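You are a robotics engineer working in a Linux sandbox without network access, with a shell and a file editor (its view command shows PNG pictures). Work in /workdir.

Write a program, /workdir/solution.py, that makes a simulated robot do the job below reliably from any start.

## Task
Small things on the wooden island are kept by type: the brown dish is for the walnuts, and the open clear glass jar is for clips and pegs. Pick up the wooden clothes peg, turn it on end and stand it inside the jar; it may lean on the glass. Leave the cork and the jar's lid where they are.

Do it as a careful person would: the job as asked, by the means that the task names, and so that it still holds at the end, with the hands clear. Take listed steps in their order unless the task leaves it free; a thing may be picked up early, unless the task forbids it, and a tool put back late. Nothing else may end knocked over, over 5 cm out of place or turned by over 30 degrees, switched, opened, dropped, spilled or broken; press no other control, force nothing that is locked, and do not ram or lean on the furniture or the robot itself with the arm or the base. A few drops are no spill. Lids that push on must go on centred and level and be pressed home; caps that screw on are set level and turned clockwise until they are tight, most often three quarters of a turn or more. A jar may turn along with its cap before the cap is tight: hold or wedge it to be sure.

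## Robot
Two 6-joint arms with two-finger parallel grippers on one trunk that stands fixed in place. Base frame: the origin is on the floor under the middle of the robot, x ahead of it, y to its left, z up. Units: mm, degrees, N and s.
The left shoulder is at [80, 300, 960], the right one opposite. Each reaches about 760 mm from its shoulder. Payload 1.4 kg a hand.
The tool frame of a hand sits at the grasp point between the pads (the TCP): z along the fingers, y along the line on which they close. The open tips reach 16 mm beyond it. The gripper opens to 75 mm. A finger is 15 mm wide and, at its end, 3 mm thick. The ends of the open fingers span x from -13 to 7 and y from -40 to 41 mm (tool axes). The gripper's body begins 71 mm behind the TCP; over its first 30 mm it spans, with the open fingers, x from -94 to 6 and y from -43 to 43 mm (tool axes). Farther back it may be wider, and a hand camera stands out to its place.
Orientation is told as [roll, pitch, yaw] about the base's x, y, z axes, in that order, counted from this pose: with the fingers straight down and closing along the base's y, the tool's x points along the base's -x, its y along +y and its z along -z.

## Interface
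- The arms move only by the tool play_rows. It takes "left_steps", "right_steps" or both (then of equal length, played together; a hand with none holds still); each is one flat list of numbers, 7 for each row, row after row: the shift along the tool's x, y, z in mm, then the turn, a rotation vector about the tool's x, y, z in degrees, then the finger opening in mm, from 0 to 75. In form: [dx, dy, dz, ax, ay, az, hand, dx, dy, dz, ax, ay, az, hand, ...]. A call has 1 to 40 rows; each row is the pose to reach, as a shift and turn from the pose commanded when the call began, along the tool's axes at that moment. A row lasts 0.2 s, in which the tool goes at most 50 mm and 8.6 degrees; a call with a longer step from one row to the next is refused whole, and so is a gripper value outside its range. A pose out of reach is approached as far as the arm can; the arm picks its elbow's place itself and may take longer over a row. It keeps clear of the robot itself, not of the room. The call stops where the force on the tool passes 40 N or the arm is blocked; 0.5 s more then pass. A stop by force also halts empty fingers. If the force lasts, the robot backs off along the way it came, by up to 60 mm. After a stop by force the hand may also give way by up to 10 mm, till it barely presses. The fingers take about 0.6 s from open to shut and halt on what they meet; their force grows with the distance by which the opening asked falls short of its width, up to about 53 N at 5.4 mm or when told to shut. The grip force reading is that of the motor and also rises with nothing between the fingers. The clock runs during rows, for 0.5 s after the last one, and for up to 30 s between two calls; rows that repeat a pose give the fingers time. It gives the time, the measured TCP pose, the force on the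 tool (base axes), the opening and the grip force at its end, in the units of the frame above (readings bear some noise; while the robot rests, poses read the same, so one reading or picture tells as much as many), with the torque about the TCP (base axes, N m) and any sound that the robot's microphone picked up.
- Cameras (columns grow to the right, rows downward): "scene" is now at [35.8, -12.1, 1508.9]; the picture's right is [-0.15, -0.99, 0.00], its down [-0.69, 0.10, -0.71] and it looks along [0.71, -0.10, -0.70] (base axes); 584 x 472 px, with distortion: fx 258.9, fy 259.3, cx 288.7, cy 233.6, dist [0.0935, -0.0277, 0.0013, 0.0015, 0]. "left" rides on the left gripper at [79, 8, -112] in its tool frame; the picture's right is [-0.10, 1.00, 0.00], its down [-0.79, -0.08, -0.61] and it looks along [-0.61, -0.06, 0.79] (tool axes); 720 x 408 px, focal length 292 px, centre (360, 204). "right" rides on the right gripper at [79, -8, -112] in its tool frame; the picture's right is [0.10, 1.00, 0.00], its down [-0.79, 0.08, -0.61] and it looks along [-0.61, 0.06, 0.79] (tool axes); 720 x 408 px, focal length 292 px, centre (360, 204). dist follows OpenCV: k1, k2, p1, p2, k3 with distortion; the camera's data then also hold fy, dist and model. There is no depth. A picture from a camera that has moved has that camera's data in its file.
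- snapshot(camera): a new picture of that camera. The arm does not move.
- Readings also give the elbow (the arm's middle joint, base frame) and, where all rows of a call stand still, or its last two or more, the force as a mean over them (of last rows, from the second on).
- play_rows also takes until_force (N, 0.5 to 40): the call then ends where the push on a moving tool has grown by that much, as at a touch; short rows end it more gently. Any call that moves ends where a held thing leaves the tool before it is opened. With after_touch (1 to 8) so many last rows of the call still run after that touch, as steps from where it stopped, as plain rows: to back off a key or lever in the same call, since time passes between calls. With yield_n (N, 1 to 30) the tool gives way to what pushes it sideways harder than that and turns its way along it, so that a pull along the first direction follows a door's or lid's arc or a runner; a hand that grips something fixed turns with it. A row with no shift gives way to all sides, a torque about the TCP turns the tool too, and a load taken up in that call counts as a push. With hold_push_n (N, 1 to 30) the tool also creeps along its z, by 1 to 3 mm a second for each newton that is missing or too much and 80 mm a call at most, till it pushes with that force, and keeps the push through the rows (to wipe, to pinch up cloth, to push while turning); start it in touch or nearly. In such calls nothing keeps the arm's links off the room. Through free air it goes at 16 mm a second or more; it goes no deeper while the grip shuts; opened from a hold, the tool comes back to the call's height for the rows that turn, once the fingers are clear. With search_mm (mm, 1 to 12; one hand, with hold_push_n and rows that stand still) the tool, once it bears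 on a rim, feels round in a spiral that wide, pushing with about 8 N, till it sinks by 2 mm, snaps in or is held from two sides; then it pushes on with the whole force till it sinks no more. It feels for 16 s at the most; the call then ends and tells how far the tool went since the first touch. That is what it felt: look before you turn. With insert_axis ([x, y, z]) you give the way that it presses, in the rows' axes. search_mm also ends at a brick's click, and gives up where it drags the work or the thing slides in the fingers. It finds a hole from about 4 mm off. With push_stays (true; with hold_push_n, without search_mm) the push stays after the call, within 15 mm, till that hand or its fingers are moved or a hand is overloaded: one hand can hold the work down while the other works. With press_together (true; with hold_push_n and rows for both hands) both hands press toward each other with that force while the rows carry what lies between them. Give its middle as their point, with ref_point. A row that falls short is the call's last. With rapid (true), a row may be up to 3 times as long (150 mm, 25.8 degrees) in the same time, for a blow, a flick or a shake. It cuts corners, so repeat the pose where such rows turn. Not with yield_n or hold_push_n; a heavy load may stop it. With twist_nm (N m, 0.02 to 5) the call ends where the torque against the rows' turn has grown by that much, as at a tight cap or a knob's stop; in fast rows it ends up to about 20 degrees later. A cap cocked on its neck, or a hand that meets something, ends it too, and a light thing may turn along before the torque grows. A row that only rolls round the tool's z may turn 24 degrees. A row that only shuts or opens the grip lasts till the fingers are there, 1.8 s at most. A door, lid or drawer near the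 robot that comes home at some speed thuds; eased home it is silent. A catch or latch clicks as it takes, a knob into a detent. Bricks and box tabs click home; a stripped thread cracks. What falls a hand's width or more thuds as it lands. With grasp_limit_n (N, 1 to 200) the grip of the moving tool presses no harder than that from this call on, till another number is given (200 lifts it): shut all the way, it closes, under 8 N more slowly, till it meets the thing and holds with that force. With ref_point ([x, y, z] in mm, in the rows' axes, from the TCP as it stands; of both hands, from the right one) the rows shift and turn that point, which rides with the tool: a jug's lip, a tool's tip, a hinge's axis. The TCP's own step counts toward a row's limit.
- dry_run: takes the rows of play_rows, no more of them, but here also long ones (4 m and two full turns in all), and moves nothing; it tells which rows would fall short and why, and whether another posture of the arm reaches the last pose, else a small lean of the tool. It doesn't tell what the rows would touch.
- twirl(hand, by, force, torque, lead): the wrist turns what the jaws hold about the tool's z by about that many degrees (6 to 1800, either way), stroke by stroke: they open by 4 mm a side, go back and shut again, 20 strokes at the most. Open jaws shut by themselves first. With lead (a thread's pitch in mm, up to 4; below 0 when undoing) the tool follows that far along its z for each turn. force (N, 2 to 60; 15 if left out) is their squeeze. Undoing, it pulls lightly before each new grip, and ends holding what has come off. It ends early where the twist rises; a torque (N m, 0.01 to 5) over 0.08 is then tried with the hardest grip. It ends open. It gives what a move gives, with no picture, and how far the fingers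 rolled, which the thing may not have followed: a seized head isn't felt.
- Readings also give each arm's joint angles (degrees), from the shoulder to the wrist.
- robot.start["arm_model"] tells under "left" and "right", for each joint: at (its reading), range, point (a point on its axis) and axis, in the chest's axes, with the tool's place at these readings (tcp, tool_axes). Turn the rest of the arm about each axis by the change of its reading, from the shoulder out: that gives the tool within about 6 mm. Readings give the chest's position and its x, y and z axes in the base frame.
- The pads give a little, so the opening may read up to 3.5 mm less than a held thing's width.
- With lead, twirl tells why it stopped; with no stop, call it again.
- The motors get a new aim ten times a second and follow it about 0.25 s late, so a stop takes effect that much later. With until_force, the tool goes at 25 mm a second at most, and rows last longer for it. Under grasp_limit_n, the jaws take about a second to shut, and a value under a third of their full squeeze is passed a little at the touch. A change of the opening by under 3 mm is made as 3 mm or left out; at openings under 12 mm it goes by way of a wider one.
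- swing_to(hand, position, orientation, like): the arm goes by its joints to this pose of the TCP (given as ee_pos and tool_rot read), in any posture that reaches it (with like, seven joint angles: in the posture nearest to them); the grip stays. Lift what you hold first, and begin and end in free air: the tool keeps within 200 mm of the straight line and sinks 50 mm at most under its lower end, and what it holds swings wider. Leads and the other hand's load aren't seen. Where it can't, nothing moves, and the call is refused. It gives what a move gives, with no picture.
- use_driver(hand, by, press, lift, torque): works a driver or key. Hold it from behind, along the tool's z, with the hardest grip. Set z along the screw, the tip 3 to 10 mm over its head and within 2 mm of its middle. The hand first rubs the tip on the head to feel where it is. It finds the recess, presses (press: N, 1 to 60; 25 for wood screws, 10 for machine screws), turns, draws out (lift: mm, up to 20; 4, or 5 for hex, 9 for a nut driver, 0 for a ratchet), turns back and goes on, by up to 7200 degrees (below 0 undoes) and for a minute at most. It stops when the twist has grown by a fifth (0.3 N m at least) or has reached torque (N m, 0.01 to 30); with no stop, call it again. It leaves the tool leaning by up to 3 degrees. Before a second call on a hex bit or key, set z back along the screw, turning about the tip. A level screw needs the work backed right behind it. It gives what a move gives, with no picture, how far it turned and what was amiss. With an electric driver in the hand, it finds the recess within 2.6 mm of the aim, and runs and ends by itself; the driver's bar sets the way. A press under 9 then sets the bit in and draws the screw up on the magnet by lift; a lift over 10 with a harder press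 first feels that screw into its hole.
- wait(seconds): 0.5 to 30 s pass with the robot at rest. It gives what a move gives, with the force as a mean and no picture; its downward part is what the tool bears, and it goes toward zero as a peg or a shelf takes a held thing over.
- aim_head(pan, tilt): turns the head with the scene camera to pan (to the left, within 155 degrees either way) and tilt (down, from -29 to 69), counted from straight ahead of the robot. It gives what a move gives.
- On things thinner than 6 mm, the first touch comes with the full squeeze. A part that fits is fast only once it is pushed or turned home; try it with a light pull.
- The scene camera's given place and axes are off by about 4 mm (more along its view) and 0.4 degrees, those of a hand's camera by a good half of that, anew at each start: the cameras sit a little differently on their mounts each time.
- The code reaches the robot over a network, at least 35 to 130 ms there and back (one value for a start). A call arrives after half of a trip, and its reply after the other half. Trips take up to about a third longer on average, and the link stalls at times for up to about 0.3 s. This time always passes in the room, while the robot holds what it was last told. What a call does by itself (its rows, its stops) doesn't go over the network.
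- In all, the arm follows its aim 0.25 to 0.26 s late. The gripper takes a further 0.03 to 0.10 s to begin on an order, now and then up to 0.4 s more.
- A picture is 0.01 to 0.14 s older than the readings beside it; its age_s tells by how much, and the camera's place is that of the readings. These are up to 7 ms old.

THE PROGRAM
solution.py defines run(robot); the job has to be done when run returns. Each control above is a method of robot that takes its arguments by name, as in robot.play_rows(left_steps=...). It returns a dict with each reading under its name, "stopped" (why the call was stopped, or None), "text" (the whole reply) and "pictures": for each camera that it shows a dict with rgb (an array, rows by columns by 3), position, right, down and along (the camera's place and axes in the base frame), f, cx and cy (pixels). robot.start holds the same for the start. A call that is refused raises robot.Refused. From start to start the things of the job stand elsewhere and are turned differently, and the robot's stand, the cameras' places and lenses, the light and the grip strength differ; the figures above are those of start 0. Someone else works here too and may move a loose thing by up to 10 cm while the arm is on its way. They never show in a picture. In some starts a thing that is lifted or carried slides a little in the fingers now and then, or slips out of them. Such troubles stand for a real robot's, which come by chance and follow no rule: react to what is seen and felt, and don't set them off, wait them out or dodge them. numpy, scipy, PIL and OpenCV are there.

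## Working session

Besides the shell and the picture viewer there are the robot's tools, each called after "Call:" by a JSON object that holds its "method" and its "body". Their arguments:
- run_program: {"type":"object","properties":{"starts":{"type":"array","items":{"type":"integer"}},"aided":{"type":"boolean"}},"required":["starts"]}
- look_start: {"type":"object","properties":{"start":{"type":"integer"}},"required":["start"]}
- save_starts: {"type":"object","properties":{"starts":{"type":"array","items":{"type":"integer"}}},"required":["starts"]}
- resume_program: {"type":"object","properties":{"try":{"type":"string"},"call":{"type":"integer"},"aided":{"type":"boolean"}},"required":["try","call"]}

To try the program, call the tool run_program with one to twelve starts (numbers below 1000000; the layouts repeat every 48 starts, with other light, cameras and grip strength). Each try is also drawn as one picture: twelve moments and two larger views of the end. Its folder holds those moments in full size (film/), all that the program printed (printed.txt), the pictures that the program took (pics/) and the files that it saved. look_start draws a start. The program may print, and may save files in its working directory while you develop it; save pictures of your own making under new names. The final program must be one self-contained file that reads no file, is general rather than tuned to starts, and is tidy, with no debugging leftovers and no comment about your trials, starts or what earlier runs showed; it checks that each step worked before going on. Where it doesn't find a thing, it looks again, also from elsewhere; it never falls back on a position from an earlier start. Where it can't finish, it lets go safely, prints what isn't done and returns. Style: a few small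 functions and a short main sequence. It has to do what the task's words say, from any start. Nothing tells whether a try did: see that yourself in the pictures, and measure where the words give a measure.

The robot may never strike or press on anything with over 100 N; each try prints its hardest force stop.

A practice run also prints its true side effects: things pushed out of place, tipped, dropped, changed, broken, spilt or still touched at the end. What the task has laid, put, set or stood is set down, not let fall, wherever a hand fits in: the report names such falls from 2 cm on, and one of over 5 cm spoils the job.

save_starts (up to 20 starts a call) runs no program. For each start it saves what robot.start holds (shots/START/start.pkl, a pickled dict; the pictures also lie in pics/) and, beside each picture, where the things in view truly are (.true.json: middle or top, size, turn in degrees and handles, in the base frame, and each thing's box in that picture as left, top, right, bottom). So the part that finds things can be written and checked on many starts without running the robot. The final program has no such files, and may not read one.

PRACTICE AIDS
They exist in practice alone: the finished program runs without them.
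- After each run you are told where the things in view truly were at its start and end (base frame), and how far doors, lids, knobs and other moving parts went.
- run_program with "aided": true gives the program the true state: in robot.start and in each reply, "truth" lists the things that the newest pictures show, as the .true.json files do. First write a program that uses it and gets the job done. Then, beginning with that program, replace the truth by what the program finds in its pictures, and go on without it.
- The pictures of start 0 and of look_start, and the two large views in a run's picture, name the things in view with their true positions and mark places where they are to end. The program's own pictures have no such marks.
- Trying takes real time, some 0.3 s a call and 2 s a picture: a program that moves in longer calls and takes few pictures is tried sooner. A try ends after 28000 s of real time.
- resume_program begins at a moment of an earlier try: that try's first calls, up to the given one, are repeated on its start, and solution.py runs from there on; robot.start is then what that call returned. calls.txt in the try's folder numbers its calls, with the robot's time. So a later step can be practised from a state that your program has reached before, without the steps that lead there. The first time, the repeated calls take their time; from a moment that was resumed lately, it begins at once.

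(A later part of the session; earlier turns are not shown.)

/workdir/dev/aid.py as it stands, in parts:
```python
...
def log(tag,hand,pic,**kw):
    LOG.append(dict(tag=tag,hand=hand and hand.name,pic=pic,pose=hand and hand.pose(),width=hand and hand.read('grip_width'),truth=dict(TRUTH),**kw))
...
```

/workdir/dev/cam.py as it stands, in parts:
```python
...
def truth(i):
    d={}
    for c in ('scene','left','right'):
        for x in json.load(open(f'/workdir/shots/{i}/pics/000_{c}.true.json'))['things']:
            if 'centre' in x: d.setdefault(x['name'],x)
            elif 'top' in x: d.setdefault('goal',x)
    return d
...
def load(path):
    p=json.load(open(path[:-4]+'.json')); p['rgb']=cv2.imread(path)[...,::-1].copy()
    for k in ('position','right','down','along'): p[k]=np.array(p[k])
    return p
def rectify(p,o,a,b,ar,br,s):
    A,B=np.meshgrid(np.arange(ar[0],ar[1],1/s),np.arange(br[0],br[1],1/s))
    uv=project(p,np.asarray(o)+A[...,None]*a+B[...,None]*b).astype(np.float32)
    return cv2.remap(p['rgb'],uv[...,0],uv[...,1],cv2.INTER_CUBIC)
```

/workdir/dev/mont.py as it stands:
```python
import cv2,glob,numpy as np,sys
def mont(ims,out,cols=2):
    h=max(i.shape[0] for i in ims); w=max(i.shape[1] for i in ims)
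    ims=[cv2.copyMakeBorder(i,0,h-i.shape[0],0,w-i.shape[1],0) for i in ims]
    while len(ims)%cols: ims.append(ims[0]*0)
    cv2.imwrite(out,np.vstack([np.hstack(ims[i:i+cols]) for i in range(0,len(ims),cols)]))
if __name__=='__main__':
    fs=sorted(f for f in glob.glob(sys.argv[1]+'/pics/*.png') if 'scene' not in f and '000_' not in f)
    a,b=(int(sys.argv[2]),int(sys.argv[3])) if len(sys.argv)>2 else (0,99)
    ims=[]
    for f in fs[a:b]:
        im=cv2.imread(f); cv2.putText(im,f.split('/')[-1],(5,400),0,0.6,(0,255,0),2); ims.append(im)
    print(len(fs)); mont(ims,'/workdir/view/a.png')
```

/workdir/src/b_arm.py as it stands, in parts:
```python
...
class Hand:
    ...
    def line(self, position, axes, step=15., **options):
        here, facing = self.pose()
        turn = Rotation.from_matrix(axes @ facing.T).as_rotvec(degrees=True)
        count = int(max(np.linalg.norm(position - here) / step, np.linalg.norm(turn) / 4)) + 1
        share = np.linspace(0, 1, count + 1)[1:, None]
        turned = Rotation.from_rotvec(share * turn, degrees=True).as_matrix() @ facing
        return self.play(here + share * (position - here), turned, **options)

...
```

View /workdir/view/b.png

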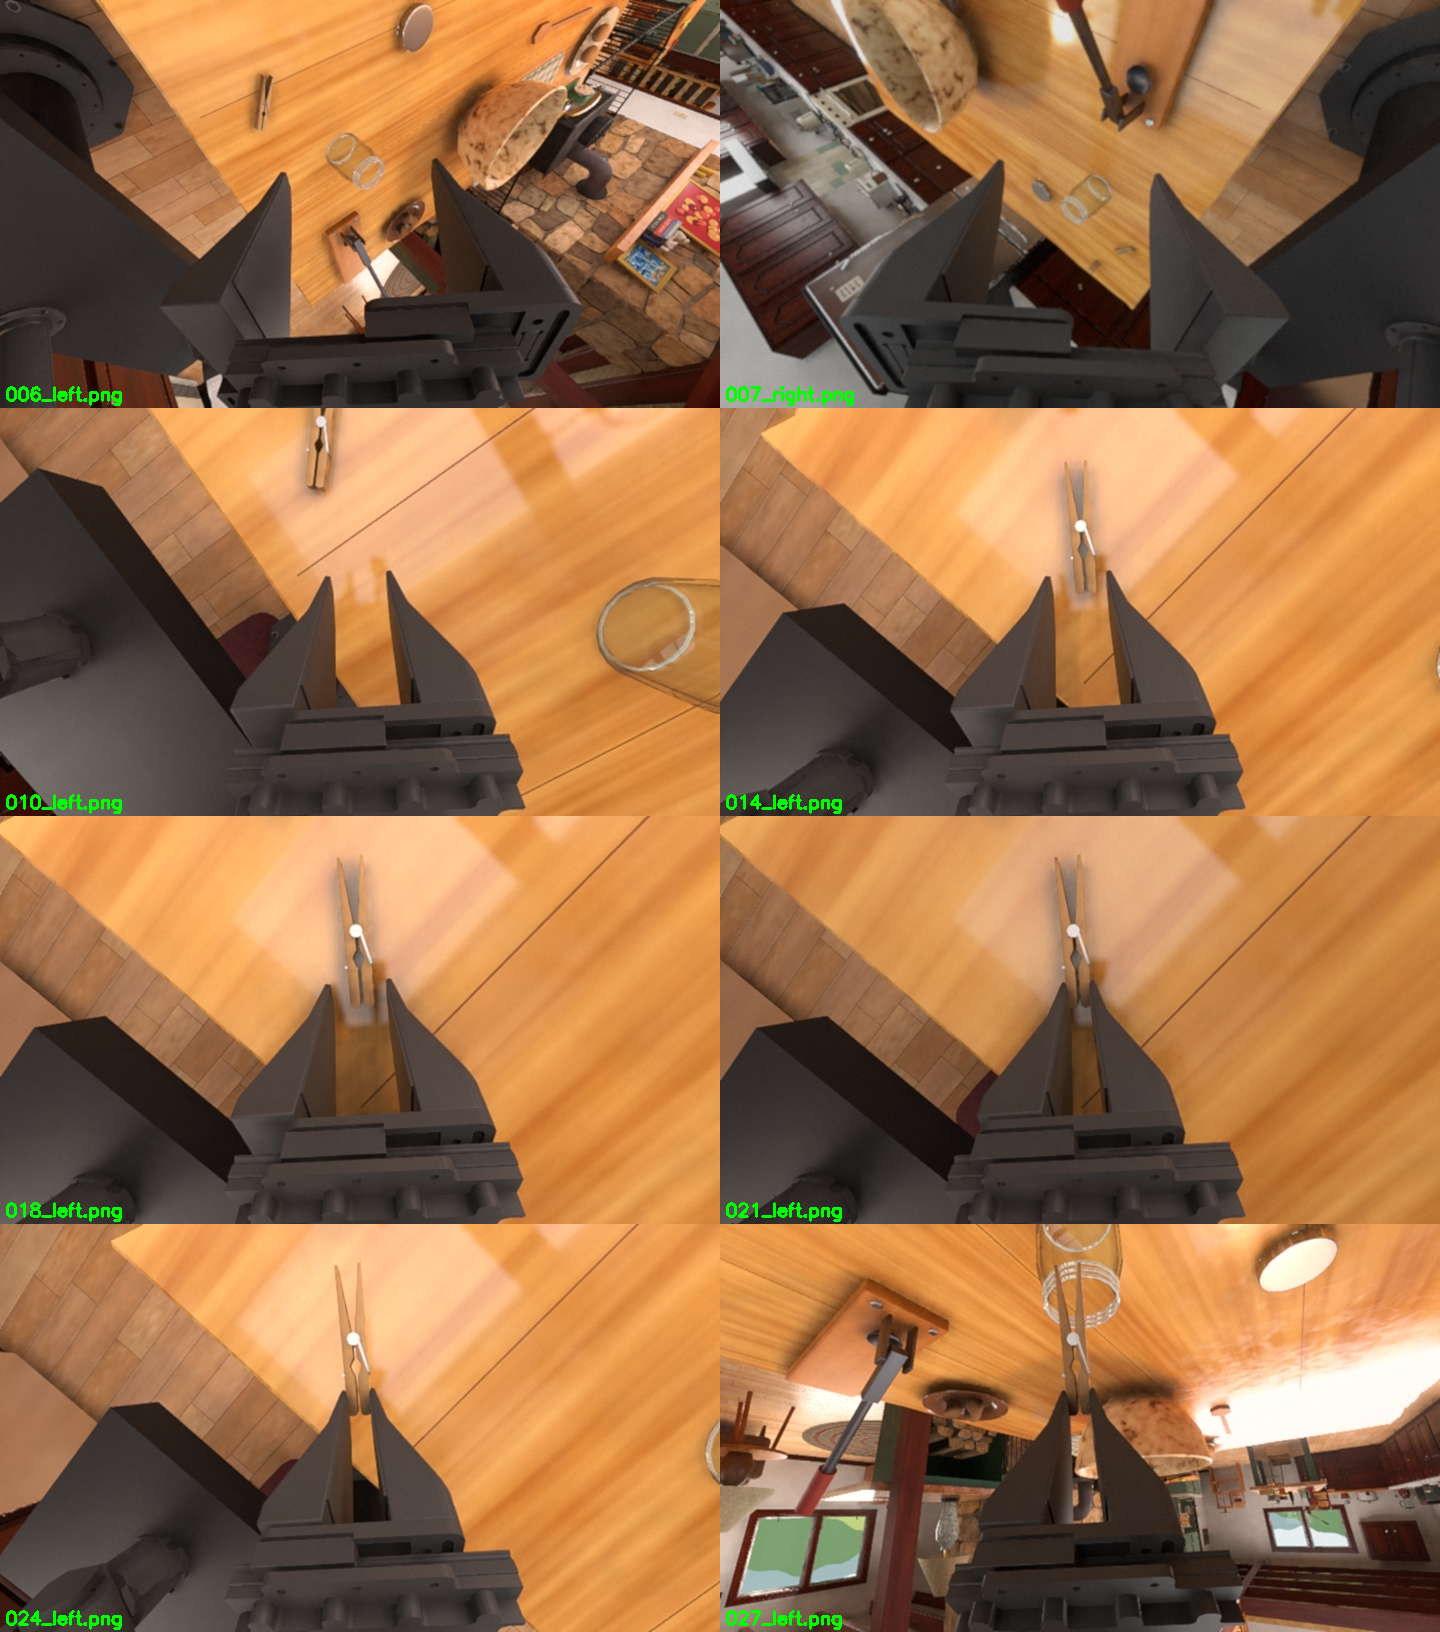

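View /workdir/view/a.png

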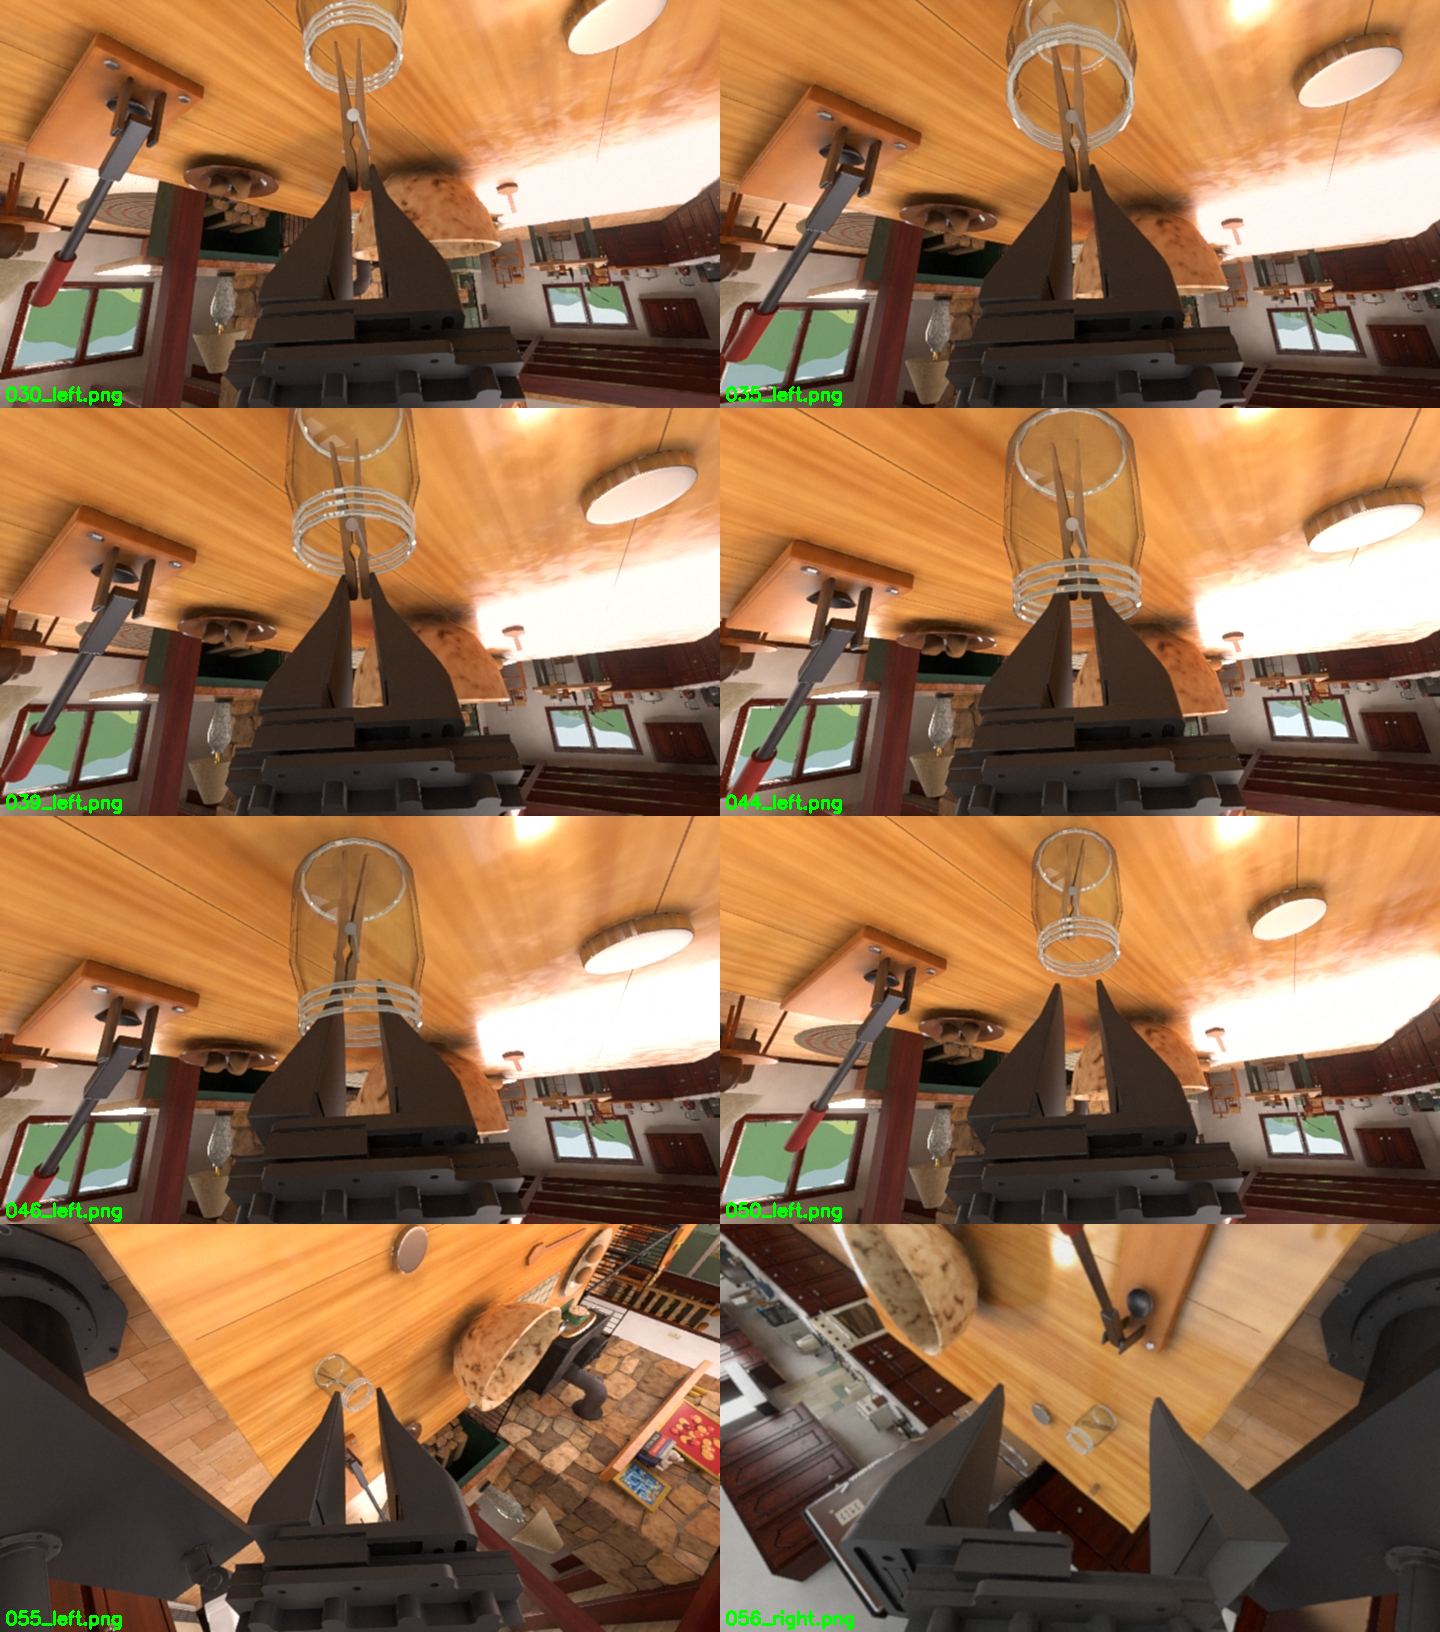

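```bash
cd /workdir; python3 dev/mont.py runs/009_start3 7 15; cut -c1-210 runs/009_start3/printed.txt | tail -42
```

```text
14
 20.9 r n5 d[-29.9   7.8  46.7] [554.8, 30.6, 969.7] [0.1, -1.2, 0.6] 28.1 0.1 [ 31  64   0  15  64  75 -19] 
 21.6 r n5 d[-28.6   6.5  46. ] [555.1, 30.9, 969.8] [-0.4, 0.0, 0.5] 28.1 0.1 [ 31  64   0  15  64  75 -19] 
 22.8 r n10 d[20.4 -0.2 24.7] [560.3, 33.7, 973.0] [-4.4, -3.3, 1.0] 28.1 0.1 [ 31  61   0  20  60  75 -19] 
peg [578.0, 75.0, 925.0] 61.0 0
 24.8 r n2 d[0. 0. 0.] [558.3, 32.5, 961.8] [2.7, 1.8, 0.3] 0.0 0.1 [ 31  61   0  22  60  75 -19] 
peg [578.0, 75.0, 925.0] 61.0 0
 25.7 r n3 d[-12.8   0.1 -15.3] [558.5, 32.7, 972.8] [-1.6, -1.6, -0.8] 0.0 0.0 [ 31  61   0  20  61  75 -19] 
 27.2 r n5 d[ -7.7   9.  -44.9] [536.3, 19.2, 1011.3] [-2.6, -2.3, -1.1] 0.0 0.1 [ 31  56   0  20  67  75 -19] 
grip 0.0
held {'name': 'clothes peg', 'centre': [578.0, 75.0, 925.0], 'size': [72.0, 12.0, 10.0], 'yaw': 61.0, 'tilt': 0, 'foot_top_z': [920.0, 930.0]}
spot (array([480.,  20., 920.]), np.float64(336.0))
 33.0 r n24 d[ 58.3  52.5 -16.1] [461.8, 4.0, 990.3] [-0.9, -0.5, 0.8] 0.0 0.2 [ 45  46   0  41  76 126  63] 
 34.0 r n2 d[2.7 0.1 2.8] [461.3, 3.8, 983.9] [3.5, 3.0, 2.5] 0.0 0.0 [ 45  46   0  43  75 127  63] 
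 35.3 r n4 d[ 6.8 22.6 27.3] [481.1, 19.7, 959.6] [2.5, 2.5, 1.4] 0.0 0.1 [ 45  54   0  34  75 127  63] 
 36.4 r n12 d[25.8 -0.2 30.6] [481.9, 20.4, 959.8] [-0.2, -0.3, -0.2] 0.0 0.1 [ 45  54   0  33  76 127  63] 
 37.5 r n2 d[0. 0. 0.] [481.7, 20.7, 959.8] [-0.4, -1.5, 0.3] 28.1 0.0 [ 45  54   0  32  76 127  63] 
 38.5 r n3 d[-12.9   0.1 -15.3] [481.0, 20.0, 979.0] [-3.3, -2.3, 0.1] 28.1 0.0 [ 45  59   0  19  84 127  63] 
 39.9 r n4 d[-11.2 -20.7 -31.2] [464.2, 5.7, 998.1] [3.7, 3.4, 1.8] 28.1 0.1 [ 45  52   0  27  85 127  63] 
 46.6 r n31 d[-145.  -325.7 -132. ] [354.2, -301.3, 1203.2] [2.0, -0.1, 4.1] 74.9 0.1 [  0 -12   0  71  83  75 -90] 
truth {'name': 'clothes peg', 'centre': [578.0, 75.0, 925.0], 'size': [72.0, 12.0, 10.0], 'yaw': 61.0, 'tilt': 0, 'foot_top_z': [920.0, 930.0]} [ 577. -178.  920.]
right (np.int64(180), np.int64(-50), np.int64(0), np.int64(24)) False
 52.2 r n18 d[-246.    -8.   361.3] [538.6, 26.9, 991.9] [-10.1, -3.8, -3.4] 27.7 0.0 [ 29  39   0  61  34  66 -22] 
 53.2 r n2 d[3.5 0.1 6.2] [539.8, 30.0, 984.9] [-8.1, -3.1, -2.7] 27.7 0.0 [ 29  40   0  59  35  66 -22] 
peg [578.0, 75.0, 925.0] 61.0 0
 54.6 r n4 d[  4.2 -11.6  31.7] [562.3, 43.3, 962.7] [-7.2, -4.3, -2.6] 27.7 0.1 [ 29  48   0  52  35  66 -22] 
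 55.5 r n2 d[1.7 1.6 0.2] [560.5, 44.9, 961.7] [-3.0, -2.7, -1.0] 27.7 0.0 [ 30  48   0  52  35  66 -22] 
 56.5 r n2 d[ 1.3 -0.7 -0.8] [560.7, 44.1, 961.3] [2.2, 1.3, 1.1] 27.7 0.0 [ 30  48   0  52  35  66 -22] 
peg [578.0, 75.0, 925.0] 61.0 0
 57.5 r n2 d[ 8.2 -0.2  5.8] [559.5, 43.8, 943.9] [6.7, 3.3, 2.4] 27.7 0.1 [ 30  48   0  56  31  66 -21] 
 58.4 r n2 d[-5.6 -1.  -4.8] [558.6, 42.2, 948.1] [-4.2, -2.1, -2.2] 27.7 0.1 [ 30  48   0  55  33  66 -21] 
 59.5 r n2 d[-3.6 -1.  -0.7] [560.8, 43.7, 951.5] [4.1, 2.5, -0.7] 27.7 0.0 [ 30  48   0  55  32  67 -21] 
 60.5 r n10 d[24.5  0.  20.6] [561.1, 43.4, 948.8] [-0.1, -1.0, 0.2] 27.7 0.1 [ 30  48   0  55  32  67 -21] 
peg [578.0, 75.0, 925.0] 61.0 0
 62.3 r n2 d[0. 0. 0.] [561.9, 44.0, 948.2] [1.4, 0.6, 0.1] 11.3 24.9 [ 30  48   0  55  31  67 -21] 
peg [581.0, 74.0, 925.0] 64.0 1
 63.5 r n3 d[-15.4  -0.1 -12.8] [561.2, 43.0, 966.5] [-4.0, -1.4, -2.1] 11.3 25.2 [ 30  48   0  51  35  67 -22] 
 64.9 r n4 d[-10.8  10.8 -36.6] [543.9, 31.4, 997.9] [5.0, 3.3, 1.6] 11.3 25.1 [ 29  42   0  55  38  67 -22] 
grip 11.3
held {'name': 'clothes peg', 'centre': [562.0, 64.0, 975.0], 'size': [72.0, 12.0, 10.0], 'yaw': 64.0, 'tilt': 1, 'foot_top_z': [970.0, 980.0]}
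spot (array([480.,  40., 920.]), np.float64(336.0))
 67.1 r n27 d[ 41.6 104.  -31.5] [525.5, 21.6, 1112.3] [-0.7, 0.4, 0.2] 0.8 0.1 [ 30  30   0  54  38  67 -22] 
SETBACK the right arm was stopped on its way
```

View /workdir/view/a.png

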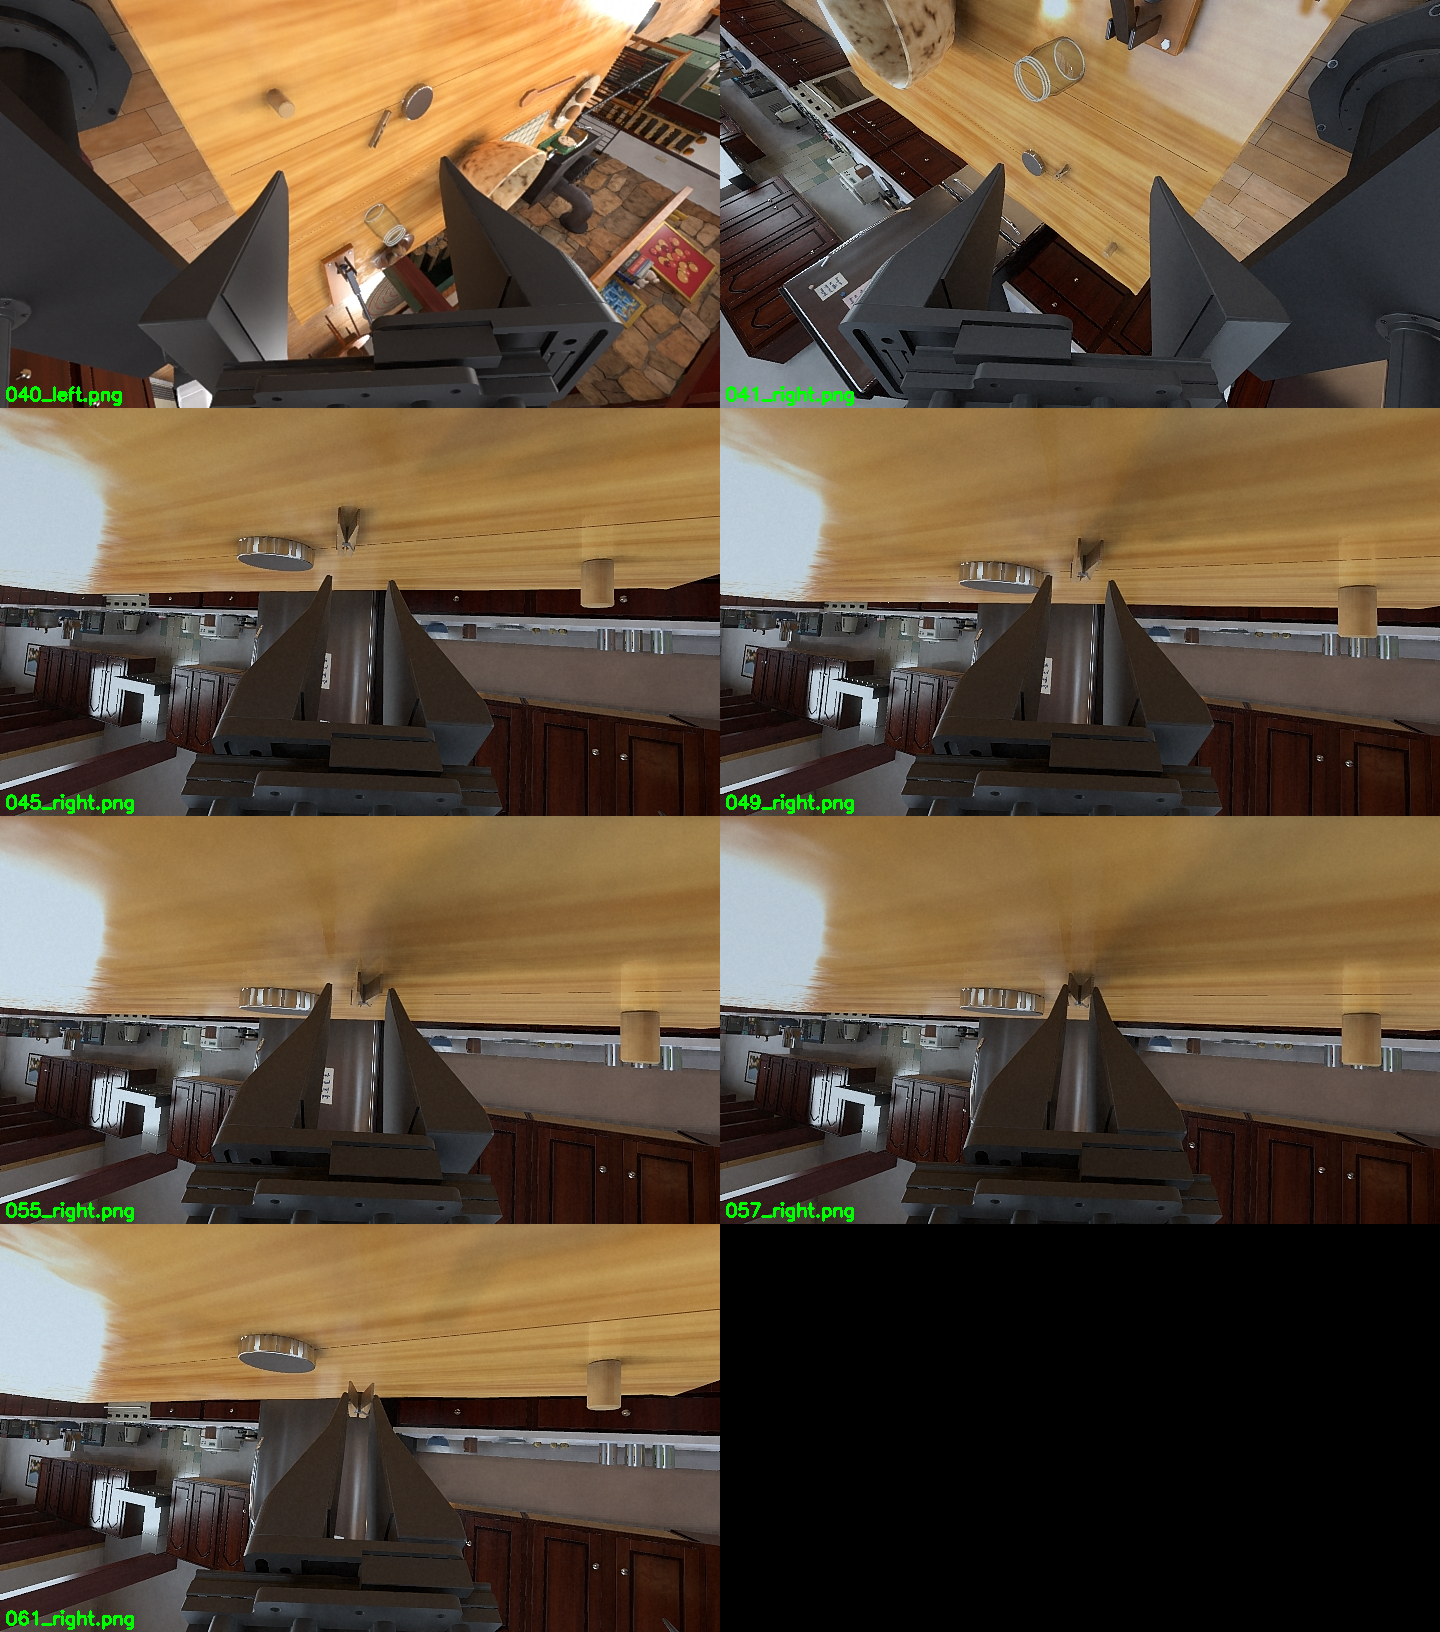

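```bash
cd /workdir; cat > dev/pegshape.py <<'EOF'
import sys,pickle; sys.path[:0]=['/workdir','/workdir/dev']
from cam import *; from mont import mont
L=pickle.load(open('runs/009_start4/log.pkl','rb'))
ims=[]
for e in L:
    if e['tag']=='peg' or e['tag']=='held':
        t=e['truth']['clothes peg']; c=np.array(t['centre'])+[0,0,5]; y=np.radians(t['yaw'])
        a=np.array([np.cos(y),np.sin(y),0]); b=np.array([-a[1],a[0],0])
        im=rectify(e['pic'],c,a,-b,(-50,50),(-15,15),12)[...,::-1].copy()
        for k in range(-50,51,10): cv2.line(im,((k+50)*12,0),((k+50)*12,12),(255,0,0),1)
        for k in range(-15,16,5): cv2.line(im,(0,(k+15)*12),(12,(k+15)*12),(255,0,0),1)
        ims.append(im); print(t, e['pic'].keys())
mont(ims[1:],'view/a.png',1)
EOF
python3 dev/pegshape.py
```

```text
{'name': 'clothes peg', 'centre': [389.0, 275.0, 925.0], 'size': [72.0, 12.0, 10.0], 'yaw': -133.0, 'tilt': 0, 'foot_top_z': [920.0, 930.0]} dict_keys(['position', 'right', 'down', 'along', 'f', 'cx', 'cy', 'age_s', 'rgb'])
{'name': 'clothes peg', 'centre': [389.0, 275.0, 925.0], 'size': [72.0, 12.0, 10.0], 'yaw': -133.0, 'tilt': 0, 'foot_top_z': [920.0, 930.0]} dict_keys(['position', 'right', 'down', 'along', 'f', 'cx', 'cy', 'age_s', 'rgb'])
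{'name': 'clothes peg', 'centre': [389.0, 275.0, 925.0], 'size': [72.0, 12.0, 10.0], 'yaw': -133.0, 'tilt': 0, 'foot_top_z': [920.0, 930.0]} dict_keys(['position', 'right', 'down', 'along', 'f', 'cx', 'cy', 'age_s', 'rgb'])
{'name': 'clothes peg', 'centre': [388.0, 277.0, 925.0], 'size': [72.0, 12.0, 10.0], 'yaw': -133.0, 'tilt': 0, 'foot_top_z': [920.0, 930.0]} dict_keys(['position', 'right', 'down', 'along', 'f', 'cx', 'cy', 'age_s', 'rgb'])
{'name': 'clothes peg', 'centre': [363.0, 283.0, 973.0], 'size': [72.0, 12.0, 10.0], 'yaw': -133.0, 'tilt': 0, 'foot_top_z': [968.0, 978.0]} dict_keys(['position', 'right', 'down', 'along', 'f', 'cx', 'cy', 'age_s', 'rgb'])
```

View /workdir/view/a.png

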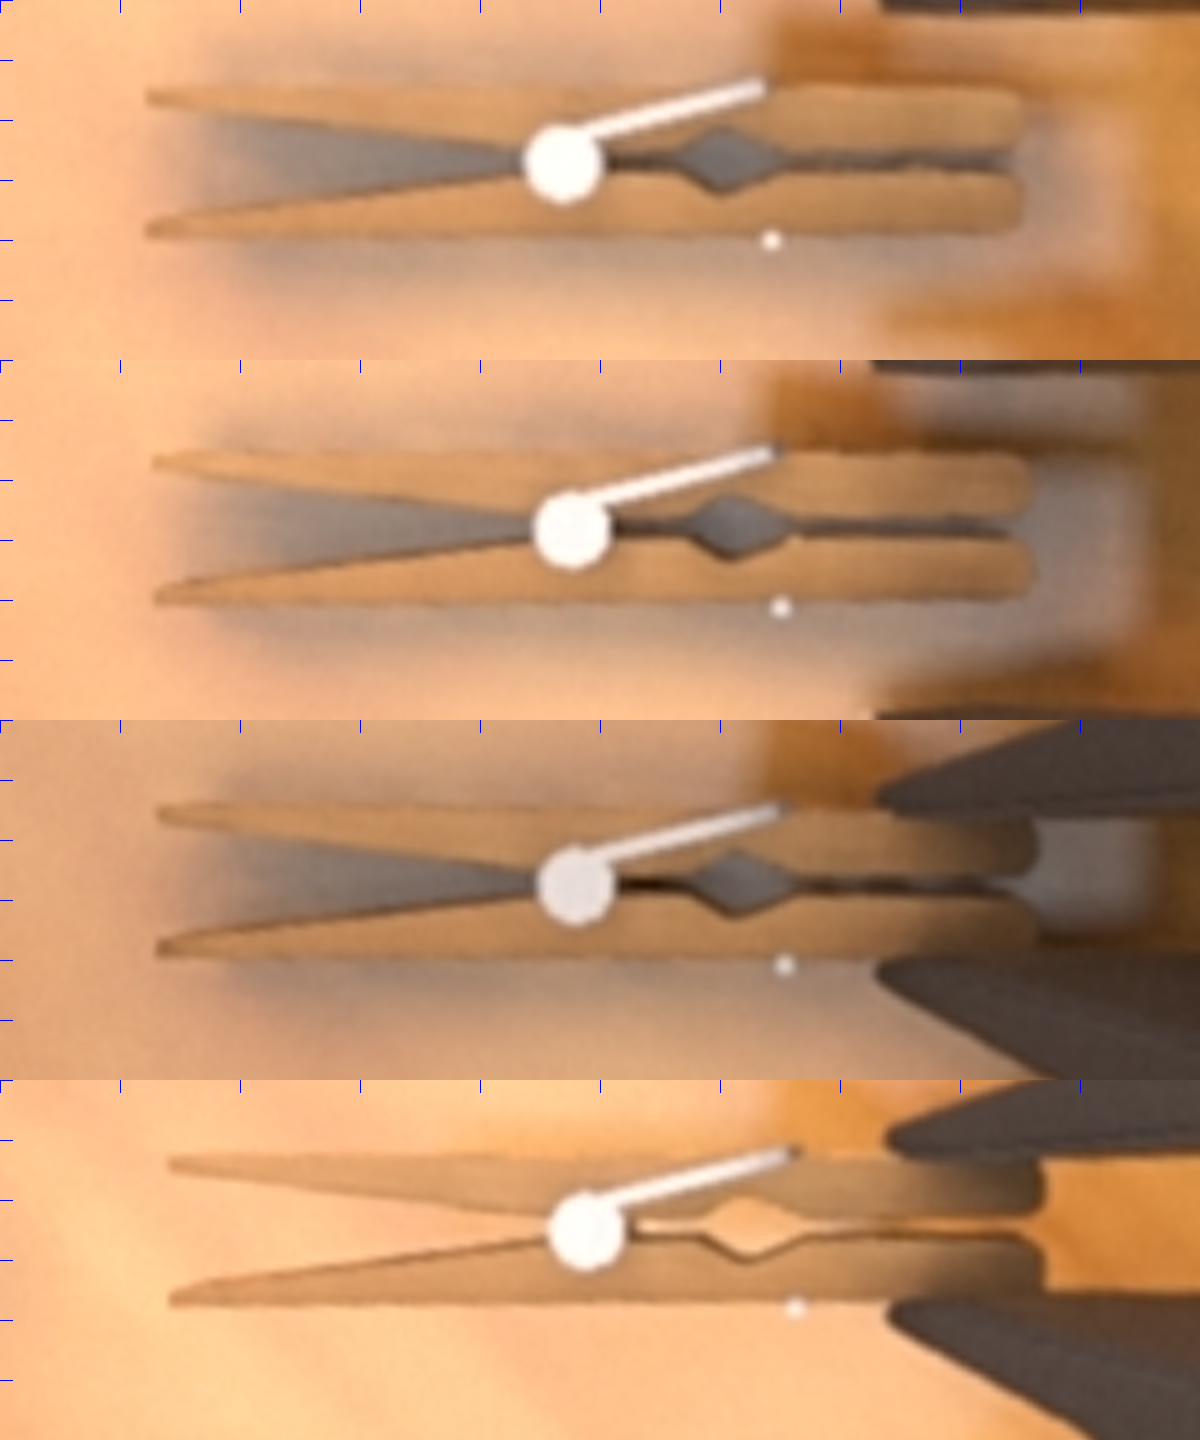

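```bash
cd /workdir; cat shots/0/pics/000_scene.true.json | head -60; cat shots/0/pics/000_scene.json; cat runs/009_start3/calls.txt | tail -8; python3 - <<'EOF'
import sys; sys.path[:0]=['/workdir/dev']
import cam
for i in range(32):
    t=cam.truth(i)
    print(i,*[f"{k[:9]}:{[int(v) for v in t[k]['centre'][:2]]}" for k in ('clothes peg','nut jar','jar lid','cork','nutcracker','side plate') if k in t],t['clothes peg']['yaw'])
EOF
```

```text
{"time_s": 0.0, "things": [{"name": "clothes peg", "centre": [589.0, 4.0, 925.0], "size": [72.0, 12.0, 10.0], "yaw": -33.0, "tilt": 0, "foot_top_z": [920.0, 930.0], "box": [248, 234, 263, 254]}, {"name": "nut jar", "top": [501.0, -147.0, 924.0], "size": [45.0, 45.0], "yaw": -140.0}, {"name": "cork", "centre": [497.0, 200.0, 939.0], "size": [22.0, 21.0, 38.0], "yaw": 90.0, "tilt": 0, "foot_top_z": [920.0, 958.0], "box": [177, 265, 190, 280]}, {"name": "nut cracker lever", "centre": [460.0, -393.0, 1062.0], "handles": [[460.0, -460.0, 1110.0]], "moves": "turns", "axis": [1.0, 0.0, 0.0], "pivot": [460.0, -275.0, 982.0], "now": -31.9, "shut_open": [-32.0, 9.0], "box": [357, 196, 471, 258]}, {"name": "nut cracker", "centre": [460.0, -400.0, 957.0], "size": [300.0, 90.0, 75.0], "yaw": -90.0, "tilt": 0, "foot_top_z": [920.0, 995.0], "box": [344, 241, 461, 282]}, {"name": "walnut", "centre": [639.0, -452.0, 944.0], "size": [36.0, 36.0, 38.0], "yaw": 113.0, "tilt": 0, "foot_top_z": [925.0, 963.0], "box": [386, 208, 398, 220]}, {"name": "jar lid", "centre": [660.0, 100.0, 927.0], "size": [64.0, 64.0, 14.0], "yaw": 90.0, "tilt": 0, "foot_top_z": [920.0, 934.0], "box": [213, 222, 235, 239]}, {"name": "nut jar", "centre": [501.0, -147.0, 964.0], "size": [68.0, 65.0, 89.0], "yaw": -140.0, "tilt": 0, "foot_top_z": [920.0, 1009.0], "box": [298, 232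, 323, 269]}, {"name": "walnut", "centre": [660.0, -416.0, 944.0], "size": [36.0, 36.0, 38.0], "yaw": 113.0, "tilt": 0, "foot_top_z": [925.0, 963.0], "box": [373, 206, 385, 217]}, {"name": "side plate", "centre": [660.0, -440.0, 932.0], "size": [160.0, 160.0, 24.0], "yaw": 95.0, "tilt": 0, "foot_top_z": [920.0, 944.0], "box": [361, 196, 411, 227]}]}{"position": [35.8, -12.1, 1508.9], "right": [-0.147, -0.9891, 0.0], "down": [-0.6929, 0.103, -0.7136], "along": [0.7058, -0.1049, -0.7006], "f": 258.9, "cx": 288.7, "cy": 233.6, "fy": 259.3, "dist": [0.0935, -0.0277, 0.0013, 0.0015, 0], "model": "radial", "age_s": 0.108}46 60.5 s play_rows
47 60.5 s snapshot
48 62.3 s play_rows
49 62.4 s snapshot
50 63.5 s play_rows
51 64.9 s play_rows
52 64.9 s snapshot
53 67.1 s play_rows
0 clothes p:[589, 4] nut jar:[501, -147] jar lid:[660, 100] cork:[497, 200] side plat:[660, -440] -33.0
1 clothes p:[511, -5] nut jar:[546, -132] cork:[550, 133] -48.0
2 clothes p:[565, 122] nut jar:[515, -42] jar lid:[660, 200] cork:[450, 220] side plat:[660, -340] 28.0
3 clothes p:[568, 17] nut jar:[577, -178] jar lid:[660, 100] cork:[408, 200] side plat:[660, -440] 52.0
4 clothes p:[394, 195] nut jar:[495, 51] jar lid:[660, 200] cork:[450, 344] -120.0
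5 clothes p:[582, 119] nut jar:[579, -23] jar lid:[710, 150] cork:[555, 250] -161.0
6 clothes p:[439, -2] nut jar:[551, -14] jar lid:[660, 200] cork:[450, 259] 147.0
7 clothes p:[520, 32] nut jar:[446, -115] jar lid:[660, 100] cork:[330, 200] side plat:[660, -440] -42.0
8 clothes p:[532, 116] nut jar:[535, -68] jar lid:[710, 150] cork:[500, 325] -37.0
9 clothes p:[484, -12] jar lid:[660, 150] cork:[340, 250] side plat:[660, -390] -103.0
10 clothes p:[567, 140] nut jar:[519, -31] jar lid:[660, 250] cork:[450, 232] -49.0
11 clothes p:[607, -8] nut jar:[755, -88] cork:[650, 228] -176.0
12 clothes p:[562, 31] nut jar:[499, -169] jar lid:[660, 100] cork:[397, 200] side plat:[660, -440] 17.0
13 clothes p:[587, 47] nut jar:[457, 12] jar lid:[710, 150] cork:[405, 250] -141.0
14 clothes p:[473, 152] nut jar:[568, 137] jar lid:[660, 250] cork:[495, 350] 114.0
15 clothes p:[513, -109] nut jar:[589, -212] cork:[534, 100] side plat:[660, -540] 175.0
16 clothes p:[430, 13] jar lid:[660, 200] cork:[450, 260] 35.0
17 clothes p:[530, 51] nut jar:[577, -22] jar lid:[660, 150] cork:[450, 132] side plat:[660, -390] -175.0
18 clothes p:[489, 192] nut jar:[609, 64] jar lid:[710, 200] -73.0
19 clothes p:[490, -114] nut jar:[615, -225] cork:[508, 100] side plat:[660, -540] -166.0
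20 clothes p:[574, 112] jar lid:[660, 150] cork:[450, 300] side plat:[660, -390] 18.0
21 clothes p:[585, 162] nut jar:[443, 38] jar lid:[660, 300] cork:[404, 400] 26.0
22 clothes p:[439, 63] nut jar:[533, -10] jar lid:[660, 150] cork:[450, 195] side plat:[660, -390] -110.0
23 clothes p:[571, 14] nut jar:[468, -69] jar lid:[660, 100] cork:[520, 200] side plat:[660, -440] 1.0
24 clothes p:[503, 93] nut jar:[503, -75] jar lid:[660, 100] cork:[450, 237] side plat:[660, -440] 57.0
25 clothes p:[539, 39] cork:[600, 239] -56.0
26 clothes p:[562, 44] nut jar:[550, -42] jar lid:[710, 150] cork:[454, 250] 76.0
27 clothes p:[512, 25] nut jar:[611, -17] jar lid:[660, 100] cork:[450, 158] side plat:[660, -440] 131.0
28 clothes p:[545, 173] nut jar:[514, 36] jar lid:[660, 200] cork:[399, 300] -91.0
29 clothes p:[597, 66] nut jar:[629, -71] cork:[600, 302] -2.0
30 clothes p:[556, 89] nut jar:[514, -62] cork:[447, 200] -58.0
31 clothes p:[747, 62] nut jar:[635, 45] cork:[650, 285] 125.0
```

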